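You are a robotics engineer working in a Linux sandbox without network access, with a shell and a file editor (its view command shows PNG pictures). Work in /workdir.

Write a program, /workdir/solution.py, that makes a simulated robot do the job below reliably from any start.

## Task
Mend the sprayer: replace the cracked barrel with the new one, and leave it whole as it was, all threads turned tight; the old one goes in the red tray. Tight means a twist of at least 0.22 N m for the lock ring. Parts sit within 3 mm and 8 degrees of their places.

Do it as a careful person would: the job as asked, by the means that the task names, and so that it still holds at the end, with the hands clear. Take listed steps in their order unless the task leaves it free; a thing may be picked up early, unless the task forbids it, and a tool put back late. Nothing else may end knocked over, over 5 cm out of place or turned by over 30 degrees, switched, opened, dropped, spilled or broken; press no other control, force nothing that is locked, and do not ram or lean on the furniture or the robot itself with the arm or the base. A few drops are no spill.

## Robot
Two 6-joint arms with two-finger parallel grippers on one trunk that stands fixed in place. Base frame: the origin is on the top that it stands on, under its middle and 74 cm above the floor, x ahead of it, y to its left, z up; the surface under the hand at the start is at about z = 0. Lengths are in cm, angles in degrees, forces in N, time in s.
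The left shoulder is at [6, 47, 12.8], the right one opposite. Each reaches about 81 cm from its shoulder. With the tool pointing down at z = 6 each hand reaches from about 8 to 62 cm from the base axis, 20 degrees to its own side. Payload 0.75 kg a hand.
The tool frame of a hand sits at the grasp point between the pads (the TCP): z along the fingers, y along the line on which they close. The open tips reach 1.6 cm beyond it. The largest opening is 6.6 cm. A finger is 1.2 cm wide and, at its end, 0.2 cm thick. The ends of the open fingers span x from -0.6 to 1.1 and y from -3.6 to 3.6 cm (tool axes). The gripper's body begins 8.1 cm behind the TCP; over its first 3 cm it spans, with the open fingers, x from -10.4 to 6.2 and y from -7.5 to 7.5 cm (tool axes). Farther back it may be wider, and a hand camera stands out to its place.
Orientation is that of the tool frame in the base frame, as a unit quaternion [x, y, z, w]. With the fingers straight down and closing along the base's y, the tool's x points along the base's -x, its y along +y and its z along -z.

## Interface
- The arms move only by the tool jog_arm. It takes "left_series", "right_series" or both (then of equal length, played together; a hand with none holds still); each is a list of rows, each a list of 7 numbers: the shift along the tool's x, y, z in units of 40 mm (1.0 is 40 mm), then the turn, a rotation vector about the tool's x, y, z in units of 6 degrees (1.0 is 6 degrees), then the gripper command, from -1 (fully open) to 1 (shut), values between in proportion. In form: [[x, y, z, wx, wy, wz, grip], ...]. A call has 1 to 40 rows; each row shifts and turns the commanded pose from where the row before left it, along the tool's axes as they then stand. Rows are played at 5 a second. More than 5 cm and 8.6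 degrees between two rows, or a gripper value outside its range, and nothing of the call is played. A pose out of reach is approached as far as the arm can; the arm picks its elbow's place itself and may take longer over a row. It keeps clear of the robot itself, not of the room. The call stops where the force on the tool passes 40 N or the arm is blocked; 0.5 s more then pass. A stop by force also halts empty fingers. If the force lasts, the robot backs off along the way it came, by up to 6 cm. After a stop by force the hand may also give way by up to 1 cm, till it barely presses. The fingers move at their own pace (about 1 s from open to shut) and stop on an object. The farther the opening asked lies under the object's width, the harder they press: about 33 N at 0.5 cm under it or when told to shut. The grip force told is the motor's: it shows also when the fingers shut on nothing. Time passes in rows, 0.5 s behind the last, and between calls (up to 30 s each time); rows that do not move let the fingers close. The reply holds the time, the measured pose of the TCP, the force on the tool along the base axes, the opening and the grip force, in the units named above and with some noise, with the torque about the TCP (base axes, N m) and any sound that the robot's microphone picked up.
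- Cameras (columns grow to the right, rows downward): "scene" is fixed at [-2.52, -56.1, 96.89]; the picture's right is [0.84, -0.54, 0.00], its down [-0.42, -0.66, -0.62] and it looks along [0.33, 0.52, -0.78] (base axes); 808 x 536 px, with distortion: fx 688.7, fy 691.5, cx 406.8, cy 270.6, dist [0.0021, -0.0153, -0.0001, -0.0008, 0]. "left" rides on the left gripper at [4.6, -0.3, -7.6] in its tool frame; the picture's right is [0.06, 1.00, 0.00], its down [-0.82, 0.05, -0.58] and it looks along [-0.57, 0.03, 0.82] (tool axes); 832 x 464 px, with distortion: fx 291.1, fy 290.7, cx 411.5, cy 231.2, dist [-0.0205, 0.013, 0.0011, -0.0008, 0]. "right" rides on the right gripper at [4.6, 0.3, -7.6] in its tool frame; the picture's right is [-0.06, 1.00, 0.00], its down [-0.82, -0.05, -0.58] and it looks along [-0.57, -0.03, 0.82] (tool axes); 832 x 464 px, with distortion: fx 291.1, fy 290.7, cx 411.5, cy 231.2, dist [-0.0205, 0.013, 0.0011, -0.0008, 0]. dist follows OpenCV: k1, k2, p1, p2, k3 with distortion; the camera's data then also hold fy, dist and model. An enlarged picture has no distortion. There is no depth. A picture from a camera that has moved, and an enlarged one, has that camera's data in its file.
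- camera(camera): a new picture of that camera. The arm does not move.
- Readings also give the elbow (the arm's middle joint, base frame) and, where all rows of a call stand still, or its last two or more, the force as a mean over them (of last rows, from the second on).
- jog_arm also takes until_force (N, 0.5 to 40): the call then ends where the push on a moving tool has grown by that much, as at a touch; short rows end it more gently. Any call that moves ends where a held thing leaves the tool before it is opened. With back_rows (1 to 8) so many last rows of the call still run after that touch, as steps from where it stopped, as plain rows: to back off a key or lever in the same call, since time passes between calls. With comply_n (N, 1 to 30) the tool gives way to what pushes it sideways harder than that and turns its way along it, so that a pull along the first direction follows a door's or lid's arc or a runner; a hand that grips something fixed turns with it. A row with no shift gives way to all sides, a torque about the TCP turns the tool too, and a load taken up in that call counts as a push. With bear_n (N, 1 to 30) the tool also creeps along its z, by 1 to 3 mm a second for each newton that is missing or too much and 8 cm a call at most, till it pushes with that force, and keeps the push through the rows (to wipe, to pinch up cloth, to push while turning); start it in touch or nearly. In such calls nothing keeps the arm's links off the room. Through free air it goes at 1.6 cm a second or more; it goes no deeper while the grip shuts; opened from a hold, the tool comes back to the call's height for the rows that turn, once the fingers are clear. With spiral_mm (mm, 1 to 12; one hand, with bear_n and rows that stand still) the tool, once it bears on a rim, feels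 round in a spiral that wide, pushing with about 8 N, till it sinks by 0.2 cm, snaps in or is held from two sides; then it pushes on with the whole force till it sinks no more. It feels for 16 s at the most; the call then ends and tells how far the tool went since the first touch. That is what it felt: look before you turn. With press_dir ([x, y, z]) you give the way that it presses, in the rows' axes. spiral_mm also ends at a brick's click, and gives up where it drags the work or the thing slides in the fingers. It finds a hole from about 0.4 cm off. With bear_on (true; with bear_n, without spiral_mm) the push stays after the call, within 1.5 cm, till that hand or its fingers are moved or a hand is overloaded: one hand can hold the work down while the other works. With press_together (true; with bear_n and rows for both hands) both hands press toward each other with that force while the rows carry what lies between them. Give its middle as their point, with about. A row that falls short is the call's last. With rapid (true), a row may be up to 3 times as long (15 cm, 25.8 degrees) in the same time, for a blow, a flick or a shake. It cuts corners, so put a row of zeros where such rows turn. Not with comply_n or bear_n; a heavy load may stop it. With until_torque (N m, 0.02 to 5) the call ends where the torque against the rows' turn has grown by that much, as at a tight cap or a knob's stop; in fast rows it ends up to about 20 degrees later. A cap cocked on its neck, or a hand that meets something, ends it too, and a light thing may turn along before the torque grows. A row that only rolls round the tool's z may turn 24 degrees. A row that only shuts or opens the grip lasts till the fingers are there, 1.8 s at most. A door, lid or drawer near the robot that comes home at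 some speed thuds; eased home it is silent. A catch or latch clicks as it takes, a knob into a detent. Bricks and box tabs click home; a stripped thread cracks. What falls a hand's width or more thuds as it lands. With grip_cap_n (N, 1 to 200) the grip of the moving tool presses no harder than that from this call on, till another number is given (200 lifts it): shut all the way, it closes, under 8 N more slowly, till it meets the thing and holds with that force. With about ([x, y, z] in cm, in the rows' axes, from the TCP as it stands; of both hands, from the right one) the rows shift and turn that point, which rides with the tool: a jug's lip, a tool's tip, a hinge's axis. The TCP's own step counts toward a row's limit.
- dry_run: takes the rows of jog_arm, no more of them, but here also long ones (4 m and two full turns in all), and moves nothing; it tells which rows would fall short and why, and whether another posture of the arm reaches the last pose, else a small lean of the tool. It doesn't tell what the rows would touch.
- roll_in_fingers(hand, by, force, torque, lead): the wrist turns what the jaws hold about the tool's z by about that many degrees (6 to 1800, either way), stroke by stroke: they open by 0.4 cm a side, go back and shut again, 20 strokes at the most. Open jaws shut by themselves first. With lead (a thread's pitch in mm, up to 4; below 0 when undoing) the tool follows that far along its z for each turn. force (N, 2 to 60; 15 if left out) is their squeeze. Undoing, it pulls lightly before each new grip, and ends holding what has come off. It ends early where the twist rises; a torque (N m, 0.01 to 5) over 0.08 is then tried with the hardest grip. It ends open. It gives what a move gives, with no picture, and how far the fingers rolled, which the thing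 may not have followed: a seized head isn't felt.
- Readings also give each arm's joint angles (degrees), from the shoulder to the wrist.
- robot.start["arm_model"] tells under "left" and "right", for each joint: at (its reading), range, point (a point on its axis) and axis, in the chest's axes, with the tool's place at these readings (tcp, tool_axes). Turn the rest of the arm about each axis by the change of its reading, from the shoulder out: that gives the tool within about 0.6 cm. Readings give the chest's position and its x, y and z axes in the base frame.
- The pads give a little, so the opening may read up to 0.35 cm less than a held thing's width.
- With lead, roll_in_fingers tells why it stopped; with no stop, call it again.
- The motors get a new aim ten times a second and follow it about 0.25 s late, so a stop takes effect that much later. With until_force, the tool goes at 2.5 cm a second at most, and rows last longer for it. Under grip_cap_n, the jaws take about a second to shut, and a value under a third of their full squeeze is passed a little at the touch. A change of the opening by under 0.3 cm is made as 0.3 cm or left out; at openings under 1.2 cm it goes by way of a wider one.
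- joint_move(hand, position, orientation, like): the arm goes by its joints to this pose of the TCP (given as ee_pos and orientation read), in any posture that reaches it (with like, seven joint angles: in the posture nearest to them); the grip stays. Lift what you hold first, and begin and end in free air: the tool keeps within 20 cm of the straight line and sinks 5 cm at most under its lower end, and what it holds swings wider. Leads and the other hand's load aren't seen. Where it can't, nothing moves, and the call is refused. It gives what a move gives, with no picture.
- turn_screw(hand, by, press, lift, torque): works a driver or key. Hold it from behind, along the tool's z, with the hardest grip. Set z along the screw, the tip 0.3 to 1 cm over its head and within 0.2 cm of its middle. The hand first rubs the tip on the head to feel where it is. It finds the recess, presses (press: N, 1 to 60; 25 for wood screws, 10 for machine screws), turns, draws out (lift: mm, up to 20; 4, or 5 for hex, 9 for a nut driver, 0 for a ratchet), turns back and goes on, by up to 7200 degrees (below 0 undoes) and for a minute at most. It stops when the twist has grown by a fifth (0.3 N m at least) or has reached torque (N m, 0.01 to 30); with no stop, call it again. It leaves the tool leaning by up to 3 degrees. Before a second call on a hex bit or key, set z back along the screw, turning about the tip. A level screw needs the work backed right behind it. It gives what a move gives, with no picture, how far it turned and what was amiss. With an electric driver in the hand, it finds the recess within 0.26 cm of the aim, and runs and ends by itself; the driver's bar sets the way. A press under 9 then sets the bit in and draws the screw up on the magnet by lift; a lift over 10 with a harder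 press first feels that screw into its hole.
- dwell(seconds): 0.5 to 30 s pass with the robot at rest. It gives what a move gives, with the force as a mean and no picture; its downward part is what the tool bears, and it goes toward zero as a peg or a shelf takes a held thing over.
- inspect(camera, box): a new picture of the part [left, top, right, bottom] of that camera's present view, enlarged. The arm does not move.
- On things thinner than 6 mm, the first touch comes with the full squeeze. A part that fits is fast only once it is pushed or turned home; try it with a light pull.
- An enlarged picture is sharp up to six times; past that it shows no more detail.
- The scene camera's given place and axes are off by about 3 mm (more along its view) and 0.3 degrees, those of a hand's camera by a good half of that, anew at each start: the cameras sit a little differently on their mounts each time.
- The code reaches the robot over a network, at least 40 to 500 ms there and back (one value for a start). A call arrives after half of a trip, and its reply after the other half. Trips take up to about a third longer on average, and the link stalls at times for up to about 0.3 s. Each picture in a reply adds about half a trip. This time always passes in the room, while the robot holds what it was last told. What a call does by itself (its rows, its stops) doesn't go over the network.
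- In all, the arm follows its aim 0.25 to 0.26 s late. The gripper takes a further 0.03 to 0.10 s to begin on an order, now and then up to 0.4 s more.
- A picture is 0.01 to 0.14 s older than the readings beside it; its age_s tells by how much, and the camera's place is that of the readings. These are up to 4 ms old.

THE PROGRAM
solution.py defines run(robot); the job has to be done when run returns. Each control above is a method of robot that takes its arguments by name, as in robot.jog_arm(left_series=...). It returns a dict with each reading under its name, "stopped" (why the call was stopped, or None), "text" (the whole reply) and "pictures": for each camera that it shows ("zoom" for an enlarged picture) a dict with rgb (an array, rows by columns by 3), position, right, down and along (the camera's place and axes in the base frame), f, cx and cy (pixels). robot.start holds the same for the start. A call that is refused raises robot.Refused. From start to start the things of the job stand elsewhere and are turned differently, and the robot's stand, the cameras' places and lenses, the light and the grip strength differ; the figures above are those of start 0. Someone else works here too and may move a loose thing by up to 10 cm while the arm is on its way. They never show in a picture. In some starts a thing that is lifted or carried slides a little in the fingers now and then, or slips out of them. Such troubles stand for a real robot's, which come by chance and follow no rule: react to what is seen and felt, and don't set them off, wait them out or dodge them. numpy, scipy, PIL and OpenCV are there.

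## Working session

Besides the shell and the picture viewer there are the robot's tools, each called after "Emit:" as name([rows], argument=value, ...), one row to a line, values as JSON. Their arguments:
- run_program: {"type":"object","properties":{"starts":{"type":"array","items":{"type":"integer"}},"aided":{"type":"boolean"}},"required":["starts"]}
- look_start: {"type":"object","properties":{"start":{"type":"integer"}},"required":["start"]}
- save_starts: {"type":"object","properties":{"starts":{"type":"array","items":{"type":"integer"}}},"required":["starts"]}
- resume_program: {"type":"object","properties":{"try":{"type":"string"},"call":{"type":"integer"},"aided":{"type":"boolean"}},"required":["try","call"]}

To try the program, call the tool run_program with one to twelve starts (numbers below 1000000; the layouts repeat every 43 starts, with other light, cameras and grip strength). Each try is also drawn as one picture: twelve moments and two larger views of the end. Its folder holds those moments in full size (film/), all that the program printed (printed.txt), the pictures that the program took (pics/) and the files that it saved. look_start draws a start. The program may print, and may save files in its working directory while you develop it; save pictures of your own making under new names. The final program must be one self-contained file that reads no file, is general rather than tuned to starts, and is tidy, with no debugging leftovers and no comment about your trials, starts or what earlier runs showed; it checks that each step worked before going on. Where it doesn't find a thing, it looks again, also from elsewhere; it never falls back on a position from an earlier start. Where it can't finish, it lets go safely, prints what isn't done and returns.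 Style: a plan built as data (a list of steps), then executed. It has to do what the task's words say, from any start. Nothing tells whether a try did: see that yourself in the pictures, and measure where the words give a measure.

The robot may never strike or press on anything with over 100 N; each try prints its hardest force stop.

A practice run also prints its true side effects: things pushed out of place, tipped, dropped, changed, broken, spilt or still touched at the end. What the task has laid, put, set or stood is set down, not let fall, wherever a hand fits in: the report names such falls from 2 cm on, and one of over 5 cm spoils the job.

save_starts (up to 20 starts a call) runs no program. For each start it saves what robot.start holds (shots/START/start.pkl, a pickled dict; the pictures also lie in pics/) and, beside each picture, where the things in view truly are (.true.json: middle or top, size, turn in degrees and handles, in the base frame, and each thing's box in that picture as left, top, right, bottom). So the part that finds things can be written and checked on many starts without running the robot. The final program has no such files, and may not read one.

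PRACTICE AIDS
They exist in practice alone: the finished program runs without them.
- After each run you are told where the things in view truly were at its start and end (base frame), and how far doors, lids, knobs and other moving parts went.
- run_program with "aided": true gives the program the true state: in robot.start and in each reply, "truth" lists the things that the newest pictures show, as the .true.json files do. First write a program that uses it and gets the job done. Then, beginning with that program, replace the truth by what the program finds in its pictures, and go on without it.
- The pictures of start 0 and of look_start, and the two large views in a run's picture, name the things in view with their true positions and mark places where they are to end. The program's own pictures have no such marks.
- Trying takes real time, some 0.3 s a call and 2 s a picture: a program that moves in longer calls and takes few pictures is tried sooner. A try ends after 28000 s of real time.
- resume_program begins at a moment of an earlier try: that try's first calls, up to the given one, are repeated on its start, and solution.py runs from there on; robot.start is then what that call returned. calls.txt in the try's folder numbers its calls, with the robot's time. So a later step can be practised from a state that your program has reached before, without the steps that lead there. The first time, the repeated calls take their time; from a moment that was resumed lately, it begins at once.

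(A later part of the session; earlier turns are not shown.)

```bash
cd /workdir; cat src/d_vision.py src/c_parts.py; cat dev/build.py
```

```text
# ---------------------------------------------------------------- seeing

class View:
    """A picture with its camera. Colours are kept as tones: brightness, redness and blueness
    on a log scale, so that steps between two paints depend little on the light."""

    def __init__(self, picture, correction=Pose()):
        axes = np.array([picture["right"], picture["down"], picture["along"]], float).T
        self.pose = correction @ Pose(picture["position"], Rotation.from_matrix(axes).as_matrix())
        self.focus = vec(picture["f"], picture.get("fy", picture["f"]))
        self.centre = vec(picture["cx"], picture["cy"])
        self.lens = np.array(picture.get("dist", np.zeros(5)), float)
        self.rgb = np.asarray(picture["rgb"])
        self.size = vec(self.rgb.shape[1], self.rgb.shape[0])
        self.blocked_at = np.full(self.rgb.shape[:2], 1e3, np.float32)
        smooth = cv2.GaussianBlur(self.rgb.astype(np.float32), (0, 0), 0.9)
        r, g, b = cv2.split(np.log(smooth + 14))
        self.tones = cv2.merge([0.45 * np.log(smooth.mean(axis=2) + 14), r - g, b - g])

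    def bend(self, flat):
        k1, k2, p1, p2, k3 = self.lens
        x, y = flat[..., 0], flat[..., 1]
        rr = np.minimum(x * x + y * y, 4.0)
        gain = 1 + rr * (k1 + rr * (k2 + rr * k3))
        return np.stack([x * gain + 2 * p1 * x * y + p2 * (rr + 2 * x * x),
                         y * gain + 2 * p2 * x * y + p1 * (rr + 2 * y * y)], axis=-1)

    def project(self, points):
        q = (np.asarray(points, float) - self.pose.p) @ self.pose.R
        flat = (q[..., :2] / np.maximum(q[..., 2:], 0.05)).clip(-4, 4)
        return self.bend(flat) * self.focus + self.centre

    def rays(self, pixels):
        bent = (np.asarray(pixels, float) - self.centre) / self.focus
        flat = bent
        for _ in range(4 if self.lens.any() else 0):
            flat = flat + 0.9 * (bent - self.bend(flat))
        return unit(np.concatenate([flat, np.ones_like(flat[..., :1])], axis=-1) @ self.pose.R.T)

    def scale(self, point):
        """Pixels to the centimetre at that point."""
        return self.focus[0] / max((point - self.pose.p) @ self.pose.axis, 1.0)

    def shows(self, points):
        """Which points are in the picture and not behind the robot."""
        pixels = self.project(points)
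        inside = ((pixels > 2) & (pixels < self.size - 3)).all(axis=-1)
        at = np.where(inside[..., None], pixels, 0).astype(int)
        return inside & (np.linalg.norm(points - self.pose.p, axis=-1) < self.blocked_at[at[..., 1], at[..., 0]])

    def sample(self, pixels):
        """Tones at a table of pixels (rows, columns, 2)."""
        return cv2.remap(self.tones, pixels.astype(np.float32), None, cv2.INTER_LINEAR,
                         borderMode=cv2.BORDER_REPLICATE)

    def block_by_balls(self, balls):
        ranges = np.linalg.norm(balls[:, :3] - self.pose.p, axis=1)
        for k in np.argsort(-ranges):
            centre, radius = balls[k, :3], balls[k, 3]
            if (centre - self.pose.p) @ self.pose.axis > 2 * radius:
                cv2.circle(self.blocked_at, self.project(centre).astype(int).tolist(),
                           int(radius * self.scale(centre)) + 1, float(ranges[k] + radius), -1)

    def block_by_hull(self, points):
        hull = cv2.convexHull(self.project(points).astype(np.int32))
        cv2.fillConvexPoly(self.blocked_at, hull, 0.0)
        cv2.polylines(self.blocked_at, [hull], True, 0.0, int(0.025 * self.focus[0]))


def cast(placed, eye, rays):
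    """Depth and paint of what each ray meets first, among (shape, pose) pairs."""
    nearest, paints = np.full(len(rays), np.inf), np.zeros(len(rays), int)
    for shape, pose in placed:
        start, directions = (eye - pose.p) @ pose.R, rays @ pose.R
        for solid in shape:
            depths = solid.depth(start, directions)
            paints[depths < nearest] = PAINT_NAMES.index(solid.paint)
            nearest = np.minimum(nearest, depths)
    return nearest, paints


class Edges:
    """Where a shape at a pose would show a step of colour in a view, and what step.
    `others` are placed shapes that may hide it or lie behind it."""

    def __init__(self, view, shape, pose, others=(), step=0.25):
        eye, own = view.pose.p, [(shape, pose)]
        outlines = [solid.outline((eye - pose.p) @ pose.R, step) for solid in shape]
        points, along = (np.vstack(column) for column in zip(*outlines))
        world = pose(points)
        reach = np.linalg.norm(world - eye, axis=1)
        front = cast(own, eye, unit(world - eye))[0] > reach - 0.06
        points, along, world, reach = points[front], along[front], world[front], reach[front]
        pixels = view.project(world)
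        normals = unit(view.project(world + 0.01 * along @ pose.R.T) - pixels)[:, ::-1] * (-1, 1)
        aside = max(1.5, 0.08 * view.scale(pose.p))
        rays = view.rays(np.vstack([pixels + aside * normals, pixels - aside * normals]))
        depths, paints = (a.reshape(2, -1) for a in cast(own, eye, rays))
        self.possible = max(1, int((paints[0] != paints[1]).sum()))
        other_depths, other_paints = (a.reshape(2, -1) for a in cast(others, eye, rays))
        other_paints[other_paints == HOLLOW] = PAINT_NAMES.index("black")
        paints = np.where(np.isinf(depths), other_paints, paints)
        keep = (paints[0] != paints[1]) & (other_depths > reach - 0.5).all(axis=0) & view.shows(world)
        self.points, self.pixels, self.normals = points[keep], pixels[keep], normals[keep]
        change = PAINT_TONES[paints[0, keep]] - PAINT_TONES[paints[1, keep]]
        # Shade and gloss weaken steps of brightness.
        self.strength = np.linalg.norm(change * (0.5, 1, 1), axis=1).clip(0.1, 0.6)
        self.strength[(paints[:, keep] == HOLLOW).any(axis=0)] = 0.1
        self.either_way = self.strength < 0.15
        self.change = unit(change)

    def __len__(self):
        return len(self.points)

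    @property
    def share(self):
        return min(1.0, len(self) / self.possible)

    def match(self, difference):
        """How well tone differences (edges, cases, 3) agree with the steps that are expected."""
        along = np.einsum("eck,ek->ec", difference, self.change)
        size = np.linalg.norm(difference, axis=2)
        return np.where(self.either_way[:, None], size, 2 * along - size) / self.strength[:, None]

    def best_shift(self, view, radius):
        """The shift of the whole outline, within `radius` pixels, that fits the picture best."""
        gap = max(1.5, radius / 9)
        line = gap * np.arange(-int(radius / gap + 0.01), int(radius / gap + 0.01) + 1)
        shifts = np.stack(np.meshgrid(line, line), axis=-1).reshape(-1, 2)
        at, out = self.pixels[:, None] + shifts, (gap + 0.5) * self.normals[:, None]
        match = (2 * self.match(view.sample(at + out) - view.sample(at - out))).clip(0, 1)
        scores = np.average(match, axis=0, weights=self.strength)
        return shifts[scores.argmax()], float(scores.max())

    def offsets(self, view, radius, width):
        """For each point, how far along its normal the likeliest step lies, and how clear it is."""
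        gap = width / 3
        count = int(radius / gap) + 1
        line = np.arange(-count - 3, count + 4) * gap
        tones = view.sample(self.pixels[:, None] + line[:, None] * self.normals[:, None])
        line = line[3:-3]
        broad = self.match(tones[:, 6:] - tones[:, :-6])
        sharp = self.match(tones[:, 4:-2] - tones[:, 2:-4])
        liking = np.sqrt(broad.clip(0, 1) * sharp.clip(0, None)) * np.exp(-0.5 * (line / radius) ** 2)
        best = liking[:, 1:-1].argmax(axis=1) + 1
        rows = np.arange(len(self))
        before, peak, after = (sharp[rows, best + k] for k in (-1, 0, 1))
        nudge = (0.5 * (after - before) / np.maximum(2 * peak - before - after, 1e-6)).clip(-1, 1)
        return line[best] + gap * nudge, (2.5 * broad[rows, best]).clip(0, 1)


class Fit:
    """A pose found in a picture: `share` of the outline is in sight, `quality` of that is borne out.
    `support` also counts how long that outline is."""

    def __init__(self, pose, quality=0.0, share=0.0, count=0):
        self.pose, self.quality, self.share = pose, quality, share
        self.merit = quality * min(1.0, 0.4 + share)
        self.support = (quality - 0.3) * count

    def __bool__(self):
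        return bool(self.merit > 0.5 and self.share > 0.3)


NO_FIT = Fit(Pose())


def fit_outline(view, shape, guess, pivot, freedom, radius, others=()):
    """Draw a shape's outline onto the picture's edges, from a guess that may be `radius` off.
    `freedom` is how far the guess is trusted: level shift, height, tilt and yaw about `pivot`."""
    level, height, tilt, yaw = freedom
    trust = np.diag(1 / vec(level, level, height, tilt, tilt, yaw) ** 2)

    def posed(x):
        R = turn(x[3:])
        return Pose(pivot + x[:3] + R @ (guess.p - pivot), R @ guess.R)

    x = np.zeros(6)
    stages = [("shift", radius)] + [("shift", radius / 3)] * (radius > 2) + [("draw", r) for r in (3, 2, 1.4, 1)]
    for kind, reach in stages:
        edges = Edges(view, shape, posed(x), others)
        if len(edges) < 12:
            return Fit(posed(x))
        scale = view.scale(posed(x)(edges.points).mean(axis=0))
        tight = max(1.2, 0.07 * scale)
        if kind == "shift":
            shift = edges.best_shift(view, reach * scale)[0]
            offsets, clear = edges.normals @ shift, np.ones(len(edges))
            noise, softnesses = 0.15 * reach * scale, [1e3]
        else:
            offsets, clear = edges.offsets(view, 2 * reach * tight, max(1.5, 0.05 * scale))
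            noise, softnesses = 0.5 * reach * tight, np.geomspace(2, 0.7, 5) * reach * tight
        goals = edges.pixels + offsets[:, None] * edges.normals

        def misses(x):
            return ((goals - view.project(posed(x)(edges.points))) * edges.normals).sum(axis=1)

        miss = misses(x)
        slope = np.array([(miss - misses(x + 0.01 * e)) / 0.01 for e in np.eye(6)]).T
        for round_, softness in enumerate(softnesses):
            left = miss - slope @ change if round_ else miss
            weight = clear / (1 + (left / softness) ** 2) ** 2 * 30 / len(edges) / noise ** 2
            change = np.linalg.solve(slope.T @ (weight[:, None] * slope) + trust,
                                     slope.T @ (weight * miss) - trust @ x)
        x = x + change
    borne = clear * (np.abs(misses(x)) < 1.3 * tight)
    return Fit(posed(x), float(np.average(borne, weights=edges.strength + 0.2)), edges.share, len(edges))

PAINTS = {  # tones (see View), counted from the table's
    "table": (0.0, 0.0, 0.0),
    "cream": (0.08, 0.05, -0.08),
    "frosted": (0.04, -0.02, -0.05),
    "white": (0.17, -0.02, 0.0),
    "black": (-0.47, 0.04, -0.02),
    "orange": (-0.06, 0.72, -0.38),
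    "yellow": (0.0, 0.1, -1.0),
    "brass": (-0.16, 0.27, -0.8),
    "blue": (-0.25, -0.26, 0.4),
    "brown": (-0.33, 0.26, -0.36),
    "maroon": (-0.4, 0.3, 0.0),
    "red": (-0.18, 0.9, 0.0),
    "hollow": (0.0, 0.0, 0.0),  # a bore may show any tone
}
PAD = vec(0.15, 0, 0.8)  # where the fingers take a part, in the tool's axes
PAINT_NAMES = list(PAINTS)
PAINT_TONES = np.array(list(PAINTS.values()))
HOLLOW = PAINT_NAMES.index("hollow")


class Thing:
    """Something on the table. Its shape stands on the origin of its own frame."""

    convincing = 0.8  # the merit of a fit that needs no second try

    def __init__(self, name, shape, paint, height, radius, yaws=(0,)):
        self.name, self.shape, self.paint, self.yaws = name, shape, paint, yaws
        self.height, self.radius, self.middle = height, radius, height / 2 * UP

    def ways_to_rest(self, x, y):
        return [standing(x, y, yaw) for yaw in self.yaws]

    def guesses(self, pose):
        """The poses to start from for a thing that was last seen in this one."""
        return [pose.turned(angle) for angle in (0, 8, -8, 18, -18)]

    def second_guesses(self, pose, eye):
        return []


class Part(Thing):
    """A round part of the pump. `seat` is the height of its foot in the sprayer, `mouth` that of the rim
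    it goes past, and `gate` that at which the fit gets close, if it is lower. In its seat it is seen to lean
    by less than `askew`. `holds` gives, for each lean of the fingers from its axis, the height at which
    they take it. `width` is the opening read when it is held."""

    convincing = 0.86

    def __init__(self, name, shape, paint, height, seat, mouth, holds, width, squeeze, gate=None, askew=6.0):
        super().__init__(name, shape, paint, height, max(solid.ra for solid in shape))
        self.seat, self.mouth, self.holds, self.width, self.squeeze = seat, mouth, holds, width, squeeze
        self.gate, self.askew = gate or mouth, askew
        ends = min(0.7 * self.radius, height / 2)
        self.balls = np.array([(0, 0, z, self.radius) for z in np.linspace(ends, height - ends, 4)])

    def grasp(self, lean=0, roll=0):
        """The tool's pose in the part's frame."""
        R = pointing(0, 90 - lean, roll)
        return Pose(self.holds[lean] * UP - R @ PAD, R)

    def hold_after(self, grasp):
        """Its pose in the tool's axes once the fingers have shut, which turns it square to them."""
        R = swing(grasp.R[:, 1], grasp.R[:, 1] * (1, 1, 0)) @ grasp.R
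        return Pose(grasp(PAD) - R @ PAD, R).inverse()

    def level(self, tilt):
        """The height of its middle as it stands or lies on the table."""
        return (self.radius + self.width / 2) / 2 if 45 < abs(tilt) < 135 else self.height / 2

    def resting(self, x, y, tilt=0.0, yaw=0.0):
        """On the table with its middle over (x, y): upright, lying (tilt 90) or upside down."""
        R = spin(yaw) @ turn([0, tilt, 0])
        return Pose(vec(x, y, self.level(tilt)) - R @ self.middle, R)

    def ways_to_rest(self, x, y):
        lying = [self.resting(x, y, 90, yaw) for yaw in np.arange(0, 360, 22.5)]
        return [self.resting(x, y), self.resting(x, y, 180)] + lying

    def guesses(self, pose):
        return [pose]

    def second_guesses(self, pose, eye):
        """Poses on the table that look much like this one from `eye`, either way round: gloss can mislead a fit."""
        ray = pose(self.middle) - eye
        grounded = pose.shifted(ray * (self.level(pose.tilt) - pose(self.middle)[2]) / min(ray[2], -1))
        ways = grounded, grounded @ Pose(2 * self.middle, turn([0, 180, 0]))
        return [way.shifted(spin(137 * k) @ (0.3 * np.sqrt(k), 0, 0)) for k in range(12) for way in ways]


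def bore(height, radius):
    return lathe("hollow", (height - 0.02, radius), (height + 0.02, radius))


def barrel(name, paint):
    shape = (lathe("maroon", (0, 1.33), (0.3, 1.33))
             + lathe(paint, (0.3, 1.44), (8.55, 1.44), (8.55, 1.95), (8.85, 1.95), (8.85, 1.5), (10.6, 1.5))
             + bore(10.6, 1.1))
    holds = {0: 10.1, 15: 10.25, 25: 10.35, 45: 5.0, 55: 5.2, 65: 5.5, 75: 5.8, 90: 5.0, 125: 5.0}
    return Part(name, shape, paint, 10.6, seat=7.3, mouth=15.8, holds=holds, width=2.75, squeeze=200)


OLD_BARREL = barrel("cracked barrel", "brown")
NEW_BARREL = barrel("new barrel", "blue")
RING = Part("lock ring",
            lathe("black", (0, 2.72), (1.8, 2.72), (1.8, 2.05), (2.6, 2.05)) + bore(0, 2.17) + bore(2.6, 1.53),
            "black", 2.6, seat=14.6, mouth=17.9, holds={0: 1.25, 35: 1.2, 55: 1.2, 90: 1.0, 125: 1.0, 145: 1.0},
            width=5.25, squeeze=200)
PLUNGER = Part("plunger",
               lathe("orange", (0, 1.05), (0.65, 1.05)) + lathe("cream", (0.65, 0.47), (7.1, 0.47))
               + lathe("orange", (7.1, 1.42), (8.65, 1.42), (9.0, 1.27)), "orange", 9.0,
               seat=10.9, mouth=17.9, holds={0: 8.2, 45: 8.0, 55: 8.0, 65: 8.0, 75: 8.0, 90: 8.0, 125: 7.9},
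               width=2.68, squeeze=200)
CUP = Part("dosing cup",
           lathe("frosted", (0, 2.5), (4.1, 2.19)) + lathe("white", (4.1, 2.19), (4.11, 2.19)) + bore(0, 2.35),
           "white", 4.1, seat=16.5, mouth=19.9, holds={0: 1.9, 35: 2.0, 45: 2.0, 55: 2.0, 90: 2.0, 125: 2.0, 135: 2.0},
           width=4.65, squeeze=10, gate=17.2, askew=2.8)
ASSEMBLED = [OLD_BARREL, RING, PLUNGER, CUP]

# The sprayer's handle points along its x.
HANDLE_BAR = vec(8.85, 0.0, 9.3)
HANDLE = [
    Cone((2.6, 0, 13.55), (7.65, 0, 13.55), 0.8, 0.8, "black"),
    Cone((7.65, 0, 13.45), (8.75, 0, 12.25), 0.8, 0.8, "black"),
    Cone((8.85, 0, 6.0), (8.85, 0, 12.25), 0.8, 0.8, "black"),
]
BODY = (lathe("black", (0, 4.9), (0.65, 4.9))
        + lathe("cream", (0.65, 5.3), (9.4, 5.3), (10.6, 5.03), (11.6, 3.9), (12.5, 2.6))
        + lathe("black", (12.5, 2.83), (14.4, 2.83), (14.4, 2.1), (15.8, 2.1))
        + [Block((4.56, -0.7, 14.3), (7.86, 0.7, 14.76), "orange"),
           Cone((-2.6, 0, 13.55), (-7.6, 0, 13.55), 0.51, 0.51, "black"),
           Cone((-7.6, 0, 13.55), (-8.9, 0, 13.55), 0.64, 0.64, "brass"),
           Cone((-8.9, 0, 13.55), (-9.75, 0, 13.55), 0.64, 0.23, "brass"),
           Cone((0, -2.7, 13.5), (0, -3.5, 13.5), 0.45, 0.45, "yellow"),
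           Cone((0, -3.5, 13.5), (0, -3.9, 13.5), 0.72, 0.72, "yellow")])
SPRAYER = Thing("sprayer", BODY + HANDLE, "black", 24.0, 5.3, yaws=range(0, 360, 20))
TRAY = Thing("red tray",
             [Block((-5, -6, 0), (5, 6, 2.4), "red"), Block((-3.5, -7.5, 0), (3.5, 7.5, 2.4), "red")]
             + [Cone((x, y, 0), (x, y, 2.4), 1.5, 1.5, "red") for x in (-3.5, 3.5) for y in (-6, 6)],
             "red", 2.4, 5.0, yaws=range(0, 180, 15))
TRAY_FLOOR = 0.4
HANDLE_WIDTH = 1.4
FACET = 30  # the barrels have twelve sides, and a corner toward the handle
THREAD_PITCH, THREAD_TURN = 0.3, 720
"""build.py final | build.py [resume=RUN,STEP] [upto=N] [exp=FILE]"""
import sys,glob,pickle
src=''.join(open(f).read() for f in sorted(glob.glob('/workdir/src/*.py')))
o=dict(a.split('=') for a in sys.argv[1:] if '=' in a)
if 'final' not in sys.argv:
    res=None
    if 'resume' in o:
        r,k=o['resume'].split(','); r=r.split('.'); res=(glob.glob('/workdir/runs/%03d_start%s'%(int(r[0]),r[1] if r[1:] else '*'))[0],int(k))
    src+=f"\nRESUME={res}\nUPTO={o.get('upto')}\n"+open('/workdir/dev/tail.py').read()+(open(o['exp']).read() if 'exp' in o else '')
    if res:
        d=res[0]; print('resume',d.split('/')[-1],'call',pickle.load(open(d+'/points.pkl','rb'))[res[1]][0])
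compile(src,'solution.py','exec'); open('/workdir/solution.py','w').write(src); print(src.count('\n'),'lines')
```

```bash
cd /workdir; cat src/g_arm.py src/a_geom.py; cat dev/tail.py
```

```text
# ---------------------------------------------------------------- moving an arm

JOINT_DOUBT = vec(0.6, 0.6, 0.8, 1.5, 1.5, 3.5)  # how far a joint may be off its reading
JOINT_PLAY = vec(0.12, 0.48, 0.4, 0.1, 0.16, 0.12)  # how far it trails its command
FAST, BRISK, SLOW, CREEP = 4.0, 2.5, 1.2, 0.4  # cm a row


class Trouble(Exception):
    """Something didn't go as meant."""


class Arm:
    """One arm. Its joints are truly off their readings by `errors`, which it learns from what its
    camera sees; all poses given to it and by it are true ones. `slack` is where each joint stands
    in its play, `hold` the pose of `load` in the tool's axes, and `misses` the poses where a pick failed."""

    def __init__(self, robot, side, readings):
        self.robot, self.side, self.readings = robot, side, readings
        self.shoulder = SHOULDERS[side]
        self.errors, self.doubt = np.zeros(6), np.diag(JOINT_DOUBT ** 2)
        self.slack = np.zeros(6)
        self.opening = OPEN
        self.load, self.hold, self.misses = None, None, []
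        self.mount_error = None
        self.camera_view(robot.start["pictures"][side])

    def read(self, name):
        return self.readings[f"{self.side}_{name}"]

    @property
    def posture(self):
        return np.delete(self.read("joint angles"), 2) * MIRRORS[self.side] + self.errors

    @property
    def pose_as_read(self):
        return Pose(self.read("ee_pos"), Rotation.from_quat(self.read("orientation")).as_matrix())

    @property
    def pose(self):
        error = tool_at(self.side, self.posture - self.errors).inverse() @ tool_at(self.side, self.posture)
        return self.pose_as_read @ error

    @property
    def load_pose(self):
        return self.pose @ self.hold

    @property
    def holds_part(self):
        return isinstance(self.load, Part) and self.read("grip_width") > 0.5

    @property
    def twist(self):
        """The torque that the hand feels against a positive roll."""
        return -float(np.dot(self.read("moment"), self.pose.axis))

    def reach_to(self, points):
        return np.linalg.norm((points - self.shoulder)[..., :2], axis=-1)

    def balls(self, postures, opening=None):
        load = []
        if isinstance(self.load, Part):
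            load = np.c_[self.hold(self.load.balls[:, :3]), self.load.balls[:, 3]]
        opening = self.read("grip_width") if opening is None else opening
        return arm_balls(self.side, postures, opening, load)

    def camera_view(self, picture):
        """A picture of this hand's camera, taken just now, with the camera in its true place."""
        view = View(picture, self.pose_as_read.inverse())
        if self.mount_error is None and self.load is None:
            self.mount_error = mount_error(view, self.read("grip_width"))
        view.pose = self.pose @ view.pose.shifted(0 if self.mount_error is None else self.mount_error)
        return view

    def learn(self, seen, true, doubts):
        """Correct the joint errors by a pose that was seen and is known within `doubts`.
        Returns the change that this makes to everything that the hand's camera saw."""
        def offset(a, b):
            return np.r_[b.p - a.p, turn_of(b.R @ a.R.T)]

        before, posture = self.pose, self.posture
        relative = tool_at(self.side, posture).inverse() @ seen
        slope = np.array([offset(seen, tool_at(self.side, posture + e) @ relative) for e in np.eye(6)]).T
        doubt = self.doubt + np.diag((0.15 * JOINT_DOUBT) ** 2)
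        gain = doubt @ slope.T @ np.linalg.inv(slope @ doubt @ slope.T + np.diag(np.square(doubts)))
        self.errors = self.errors + gain @ offset(seen, true)
        self.doubt = doubt - gain @ slope @ doubt
        return self.pose @ before.inverse()

    def jog(self, steps, **options):
        """Play steps (shift and turn, in the tool's axes). Returns whether a torque stop that was asked for came."""
        grip = 1 - 2 * self.opening / OPEN
        rows = [[*map(float, np.divide(step, (4, 4, 4, 6, 6, 6))), grip] for step in steps]
        for first in range(0, len(rows), 40):
            before = self.posture
            try:
                reply = self.robot.jog_arm(**{f"{self.side}_series": rows[first:first + 40]}, **options)
            except self.robot.Refused as refusal:
                raise Trouble(f"a move of the {self.side} arm was refused: {refusal}")
            self.readings.update(reply)
            moved, stopped = self.posture - before, reply["stopped"]
            self.slack = np.where(np.abs(moved) > 0.15, np.sign(moved) * JOINT_PLAY, self.slack)
            if stopped and "until_torque" in options and "torque" in stopped:
                return True
            if stopped:
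                raise Trouble(f"the {self.side} arm was stopped: {stopped}")
            if "out of reach" in reply["text"]:
                break
        return False

    def glide(self, path, pace):
        """Go through a row of poses, the first being where the hand is, easing in and out."""
        gaps = map(Pose.gap, path, path[1:])
        efforts = np.cumsum([0] + [max(shift / pace, angle / 7.5, 1e-4) for shift, angle in gaps])
        count = int(efforts[-1] + 2.6) if efforts[-1] > 0.5 else 1
        speeds = np.minimum(1, 0.4 * np.minimum(np.arange(count) + 1, count - np.arange(count)))
        marks = np.interp(efforts[-1] * np.cumsum(speeds) / speeds.sum(), efforts, np.arange(len(path)))
        poses = path[:1] + [path[int(mark)].toward(path[int(np.ceil(mark))], mark % 1) for mark in marks]
        steps = [a.inverse() @ b for a, b in zip(poses, poses[1:])]
        self.jog([np.r_[step.p, turn_of(step.R)] for step in steps])

    def pass_through(self, postures, pace):
        self.glide([tool_at(self.side, posture - self.errors) for posture in postures], pace)

    def follow(self, corners, pace):
        """Go by straight lines between postures."""
        self.pass_through(along_corners(corners), pace)
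        self.slack = np.sign(corners[-1] - corners[-2]) * JOINT_PLAY

    def move(self, goal, pace=SLOW):
        """Go straight to a pose nearby. Joints that turn back first take up their play."""
        start, end = (posture_for(self.side, pose) for pose in (self.pose, goal))
        if start is None or end is None:
            return self.glide([self.pose, goal], pace)
        change = end - start
        take_up = (np.abs(change) > 0.3 * JOINT_PLAY) * (np.sign(change) * JOINT_PLAY - self.slack)
        self.slack = (self.slack + change + take_up).clip(-JOINT_PLAY, JOINT_PLAY)
        self.pass_through([start, start + take_up, end + take_up], pace)

    def settle(self, goal, within):
        """Go to a pose, and go on correcting till the soft joints have got the load's foot, or the fingers, there."""
        tip = self.hold.p if self.holds_part else np.zeros(3)
        for _ in range(4):
            miss = length((goal(tip) - self.pose(tip)) * (1, 1, 0.6))
            if miss < within and self.pose.gap(goal)[1] < 0.4 + 4 * within:
                return
            self.move(goal)

    def roll(self, angle, rate=20.0, **options):
        count = max(1, int(np.ceil(abs(angle) / rate)))
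        return self.jog([(0, 0, 0, 0, 0, angle / count)] * count, **options)

    def bear(self, force, seconds, way, roll=0.0):
        """Creep one way for so long, pushing no harder than `force`. Returns how far the hand went."""
        start, steps = self.pose, np.zeros((int(5 * seconds), 6))
        steps[:2, 5] = roll / 2
        self.jog(steps, bear_n=force, press_dir=(way @ start.R).tolist())
        return float((self.pose.p - start.p) @ way)

    def creep(self, way, depth, force):
        """Go one way till something holds the hand back, by about `depth` at the most."""
        self.move(self.pose.shifted(0.35 * way))
        while depth > 0:
            seconds = np.clip(1.0 + depth / (0.4 * force), 1.2, 4.0)
            gone = self.bear(force, seconds, way)
            depth -= gone
            if gone < 0.08 * force * seconds:
                return

    def open(self, opening=OPEN):
        self.opening = opening
        self.jog([np.zeros(6)])

    def shut(self, force):
        self.opening = 0.0
        self.jog([np.zeros(6)] * 2, grip_cap_n=force)

    def grips(self, width):
        return abs(self.read("grip_width") - width) < 0.3
"""Replace the cracked barrel of a hand sprayer's pump.

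Things are found by drawing their outlines onto the cameras' pictures. The right hand slides the sprayer
to where the left can work on it from above, and steadies it by the handle. The left hand takes the pump
apart, stands the old barrel in the red tray and puts the pump together with the new one. PLAN, at the
end, lists the steps.
"""

import itertools

import cv2
import numpy as np
from scipy import ndimage
from scipy.sparse.csgraph import dijkstra
from scipy.spatial.distance import cdist
from scipy.spatial.transform import Rotation

UP = np.array([0.0, 0.0, 1.0])


# ---------------------------------------------------------------- geometry (cm, degrees)

def vec(*values):
    return np.array(values, float)


def unit(v):
    return v / (np.linalg.norm(v, axis=-1, keepdims=True) + 1e-12)


def length(v):
    return float(np.linalg.norm(v))


def turn(rotation_vector):
    return cv2.Rodrigues(np.radians(np.asarray(rotation_vector, float)))[0]


def turn_of(matrix):
    return Rotation.from_matrix(matrix).as_rotvec(degrees=True)


def spin(angle):
    return turn([0, 0, angle])


def bearing(v):
    return float(np.degrees(np.arctan2(v[1], v[0])))


def angle_between(a, b):
    return float(np.degrees(np.arctan2(length(np.cross(a, b)), np.dot(a, b))))


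def swing(a, b):
    """The shortest rotation that takes direction a to direction b."""
    return turn(unit(np.cross(a, b)) * angle_between(a, b))


class Pose:
    """A place and a set of axes. `a @ b` chains poses, `a(points)` maps points."""

    def __init__(self, p=(0, 0, 0), R=None):
        self.p = np.array(p, float)
        self.R = np.eye(3) if R is None else R

    def __call__(self, points):
        return np.asarray(points, float) @ self.R.T + self.p

    def __matmul__(self, other):
        return Pose(self(other.p), self.R @ other.R)

    def inverse(self):
        return Pose(-self.p @ self.R, self.R.T)

    def shifted(self, step):
        return Pose(self.p + step, self.R)

    def raised(self, height):
        return self.shifted(height * UP)

    def turned(self, angle):
        return Pose(self.p, self.R @ spin(angle))

    def backed(self, distance):
        return self.shifted(-distance * self.axis)

    def toward(self, other, share):
        return Pose(self.p + share * (other.p - self.p),
                    turn(share * turn_of(other.R @ self.R.T)) @ self.R)

    def gap(self, other):
        return length(other.p - self.p), length(turn_of(other.R @ self.R.T))

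    def is_near(self, other, distance, angle):
        return bool(np.less(self.gap(other), (distance, angle)).all())

    @property
    def axis(self):
        return self.R[:, 2]

    @property
    def yaw(self):
        return bearing(self.R[:, 0])

    @property
    def tilt(self):
        return angle_between(self.axis, UP)


def standing(x, y, yaw=0.0, z=0.0):
    return Pose((x, y, z), spin(yaw))


def pointing(heading, pitch=90.0, roll=0.0):
    """Tool axes with the fingers toward `heading`, `pitch` below level, the camera underneath."""
    return spin(heading) @ turn([0, pitch + 90, 0]) @ spin(roll)



# ======================= development harness (never part of the final program) =======================
import io as _io, pickle as _pk, time as _tm, glob as _gl, traceback as _tb, sys as _sys
np.set_printoptions(precision=2, suppress=True, linewidth=200)
_G = globals()
_THINGS = {t.name: t for t in (SPRAYER, TRAY, OLD_BARREL, NEW_BARREL, RING, PLUNGER, CUP)}
_TN = {SPRAYER: 'hand sprayer', TRAY: 'red tray', OLD_BARREL: 'cracked barrel', NEW_BARREL: 'barrel', RING: 'lock ring', PLUNGER: 'pump plunger', CUP: 'dosing cup'}
class _S: robot = None; job = None; depth = 0; fits = []; pic = -1; truth = {}; t0 = _tm.time()
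class _Rec:
    def __init__(s, robot, n0=0):
        s.r = robot; s.start = robot.start; s.Refused = robot.Refused; s.n = n0; s.log = []; s.time = robot.start.get('time', 0)
    def __getattr__(s, name):
        f = getattr(s.r, name)
        def g(**kw):
            s.n += 1
            try: r = f(**kw)
            except s.Refused as e:
                s.log.append((s.n, name, kw, str(e))); _p('REFUSED', name, e); raise
            s.time = r.get('time', s.time)
            c = {k: v for k, v in r.items() if k != 'pictures'}
            c['pictures'] = {k: {**p, 'rgb': cv2.imencode('.png', np.asarray(p['rgb']), [cv2.IMWRITE_PNG_COMPRESSION, 1])[1]} for k, p in (r.get('pictures') or {}).items()}
            if c['pictures']:
                _S.pic = s.n; _S.truth = {t['name']: t for t in r.get('truth') or []}
            s.log.append((s.n, name, kw, c))
            extra = [l for l in r['text'].split('\n') if l and not l.startswith(('left_', 'right_', 'chest', 'time')) and 'joints allow' not in l and not l.startswith('stops so far')]
            if extra and name not in ('camera', 'inspect'): _p('  NOTE', name, extra)
            return r
        return g
_TR = []
def _p(*a): _TR.append(' '.join(map(str, ('%3d %6.1f %s' % (_S.robot.n, _S.robot.time, ' ' * _S.depth), *a))))
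_print = print
def _print2(*a):
    _p('PRINT', *a)
    if not str(a[0]).startswith('done'): _print(*a)
def _f(x):
    if isinstance(x, Pose): return '<%s y%.0f t%.1f>' % (x.p, x.yaw, x.tilt)
    if isinstance(x, Thing): return x.name
    if isinstance(x, Arm): return x.side[0].upper()
    if isinstance(x, Fit): return 'q%.2f s%.2f %s' % (x.quality, x.share, _f(x.pose))
    if isinstance(x, View): return 'view'
    if isinstance(x, np.ndarray) and len(x) == len(HANDLE_GRASPS): return 'aside %d pitch %d r %.1f' % (x.argmax() // 4 * 15 - 75, (15, 25, 40, 50)[x.argmax() % 4], x.max())
    if isinstance(x, float): return '%.2f' % x
    if isinstance(x, (list, tuple)): return '[' + ' '.join(map(_f, x)) + ']'
    return str(x)
def _trace(cls, name, after=None, enter=True):
    if not hasattr(cls, name): return
    f = getattr(cls, name)
    def g(self, *a, **k):
        if enter: _p(name, *map(_f, ((self,) if isinstance(self, Arm) else ()) + a))
        _S.depth += 1; n = _S.robot.n
        try: r = f(self, *a, **k)
        except Exception as e:
            if not hasattr(e, 'told'):
                _p('TROUBLE', e); e.told = 1
                if not isinstance(e, Trouble): print('BUG', _tb.format_exc())
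            raise
        finally: _S.depth -= 1
        if after: after(self, r, _S.robot.n - n, *a, **k)
        return r
    setattr(cls, name, g)
def _state(arm): return '%s w%.2f F%s tw%.2f q6 %.1f' % (arm.pose.p, arm.read('grip_width'), np.array(arm.read('contact_force')), arm.twist, arm.posture[5])
def _tr(thing):
    t = _S.truth.get(_TN[thing])
    return 'TRUE %s y%.0f t%d' % (t['centre'], t['yaw'], t.get('tilt', 0)) if t else ''
def _mid(thing, pose): return pose(vec(.12, 0, 7.9) if thing is SPRAYER else thing.middle)
_fo = fit_outline
def fit_outline(view, shape, guess, pivot, freedom, radius, others=()):
    r = _fo(view, shape, guess, pivot, freedom, radius, others)
    if not _S.__dict__.get('hunting'): _keep(view, shape, guess, r, others, (pivot, freedom, radius))
    return r
def _keep(view, shape, guess, r, others, args):
    _S.fits.append(dict(n=_S.pic, cam=view.pose, blocked=cv2.imencode('.png', view.blocked_at.clip(0, 255).astype(np.uint8))[1], shape=shape, guess=guess, fit=r, others=others, args=args))
_hunt = Bench.hunt
def _hunt2(self, view, thing, within):
    _S.hunting = True; t = _tm.time()
    try: r = _hunt(self, view, thing, within)
    finally: _S.hunting = False
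    _p('hunt', thing.name, _f(r), '%.1fs' % (_tm.time() - t)); _keep(view, self.shape(thing), r.pose, r, self.placed(thing), None); return r
Bench.hunt = _hunt2
for _n in 'survey remove discard install tighten unscrew keep_in_tray put_sprayer_back hold_sprayer take_for find pick_up set_down park bring slide grip_in_sprayer lift_out ring_comes_off eases_to take_handle insert recover look_for stand_afresh put_in_tray give_up let_go_of_sprayer shift_sprayer'.split(): _trace(Job, _n)
_trace(Job, 'cross', lambda s, r, n, arm, goal: _p('travel', _f(arm), _f(goal), 'off', arm.pose.p - goal.p, '%.1f' % arm.pose.gap(goal)[1], 'q', arm.posture.round()), False)
_trace(Job, 'locate', lambda s, r, n, view, thing, radius, **k: _p('locate', thing.name, 'm%.2f q%.2f s%.2f' % (r.merit, r.quality, r.share), _mid(thing, r.pose), 'y%.1f t%.1f' % (r.pose.yaw, r.pose.tilt), _tr(thing)), False)
def _hold(s, r, n, arm, view, **k):
    F = [f['fit'] for f in _S.fits if f['n'] == _S.pic and f['shape'] is arm.load.shape]; b = min(F, key=lambda f: length(f.pose.p - arm.load_pose.p))
    _p('hold', 'q%.2f s%.2f /%d' % (b.quality, b.share, len(F)), 'foot', arm.hold.p, 'axis', arm.hold.axis * 57.3, 'mid', _mid(arm.load, arm.load_pose), _tr(arm.load), 'h %.2f' % (s.sprayer.inverse() @ arm.load_pose).p[2])
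_trace(Job, 'check_hold', _hold, False)
_trace(Job, 'spot_in_sprayer', lambda s, r, n, view, part: _p('spot', part.name, s.bench.fitted.get(part), ' '.join('q%.2f h%.2f t%.0f;' % (f['fit'].quality, s.sprayer.inverse()(f['fit'].pose(part.middle))[2] - part.middle[2], f['fit'].pose.tilt) for f in _S.fits if f['n'] == _S.pic and f['shape'] is part.shape), _tr(part)), False)
_trace(Job, 'is_in_tray', lambda s, r, n, part: _p('in tray', r, s.bench.places[TRAY].inverse()(s.bench.places[part](part.middle))), False)
_trace(Job, 'tightening_stroke', lambda s, r, n, fr: _p('stroke', r, 'wound %.0f' % s.wound, np.array(fr)), False)
_trace(Job, 'choose_work_place', lambda s, r, n, *a, **k: _p('work place', _f(s.work_place), 'back', s.bench.back.min(), s.bench.back.max()), False)
_trace(Arm, 'learn', lambda s, r, n, *a: _p('errors', _f(s), s.errors), False)
_trace(Arm, 'settle', lambda s, r, n, goal, *a, **k: _p('settle', _f(s), n, 'calls off', s.pose.p - goal.p, '%.1f' % s.pose.gap(goal)[1]), False)
for _n in ('shut', 'open', 'roll', 'bear'): _trace(Arm, _n, (lambda _n: lambda s, r, n, *a, **k: _p(_n, _f(s), _f([x for x in a if not isinstance(x, np.ndarray)]), _f(r), _state(s)))(_n), False)
class _P(_pk.Pickler):
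    def persistent_id(s, o):
        if isinstance(o, Thing): return ('thing', o.name)
        if isinstance(o, _Rec): return ('robot', '')
        if isinstance(o, type) and _G.get(o.__name__) is o and o.__module__ == __name__: return ('class', o.__name__)
    def reducer_override(s, o):
        if type(o).__module__ == __name__ and not isinstance(o, type) and hasattr(o, '__dict__'): return (object.__new__, (type(o),), {k: v for k, v in o.__dict__.items() if k not in ('room',)})
        return NotImplemented
class _U(_pk.Unpickler):
    def persistent_load(s, i): return _THINGS[i[1]] if i[0] == 'thing' else _S.robot if i[0] == 'robot' else _G[i[1]]
def _dumps(o): b = _io.BytesIO(); _P(b).dump(o); return b.getvalue()
def _loads(b): return _U(_io.BytesIO(b)).load()
def run(robot):
    points = {}; _G['print'] = _print2
    if RESUME:
        n, blob = _pk.load(open(RESUME[0] + '/points.pkl', 'rb'))[RESUME[1]]
        _S.robot = _Rec(robot, n); job = _loads(blob); job.bench.redraw()
    else:
        _S.robot = _Rec(robot); job = Job(_S.robot); job.left.readings.pop('pictures', 0); _p('mounts', job.left.mount_error, job.right.mount_error)
    first = RESUME[1] if RESUME else 0
    def marked(k, action):
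        def g(job, *a):
            job.left.readings.pop('pictures', 0)
            if k not in points: points[k] = (_S.robot.n, _dumps(job))
            _p('=== STEP', k, PLAN[k][0], 'real %.0f s' % (_tm.time() - _S.t0))
            return getattr(job, action.__name__)(*a) if action.__name__ != 'g' else action(job, *a)
        return g
    try:
        carry_out(job, [(st[0], marked(k, st[1]), *st[2:]) for k, st in enumerate(PLAN)][first:UPTO])
        if 'experiment' in _G: experiment(job)
    except Exception: print(_tb.format_exc())
    finally:
        _p('END real %.0f s cpu %.0f s' % (_tm.time() - _S.t0, _tm.process_time()))
        open('trace.txt', 'w').write('\n'.join(_TR) + '\n'); _pk.dump(points, open('points.pkl', 'wb')); _pk.dump(_S.robot.log, open('calls.pkl', 'wb')); open('fits.pkl', 'wb').write(_dumps(_S.fits))
```

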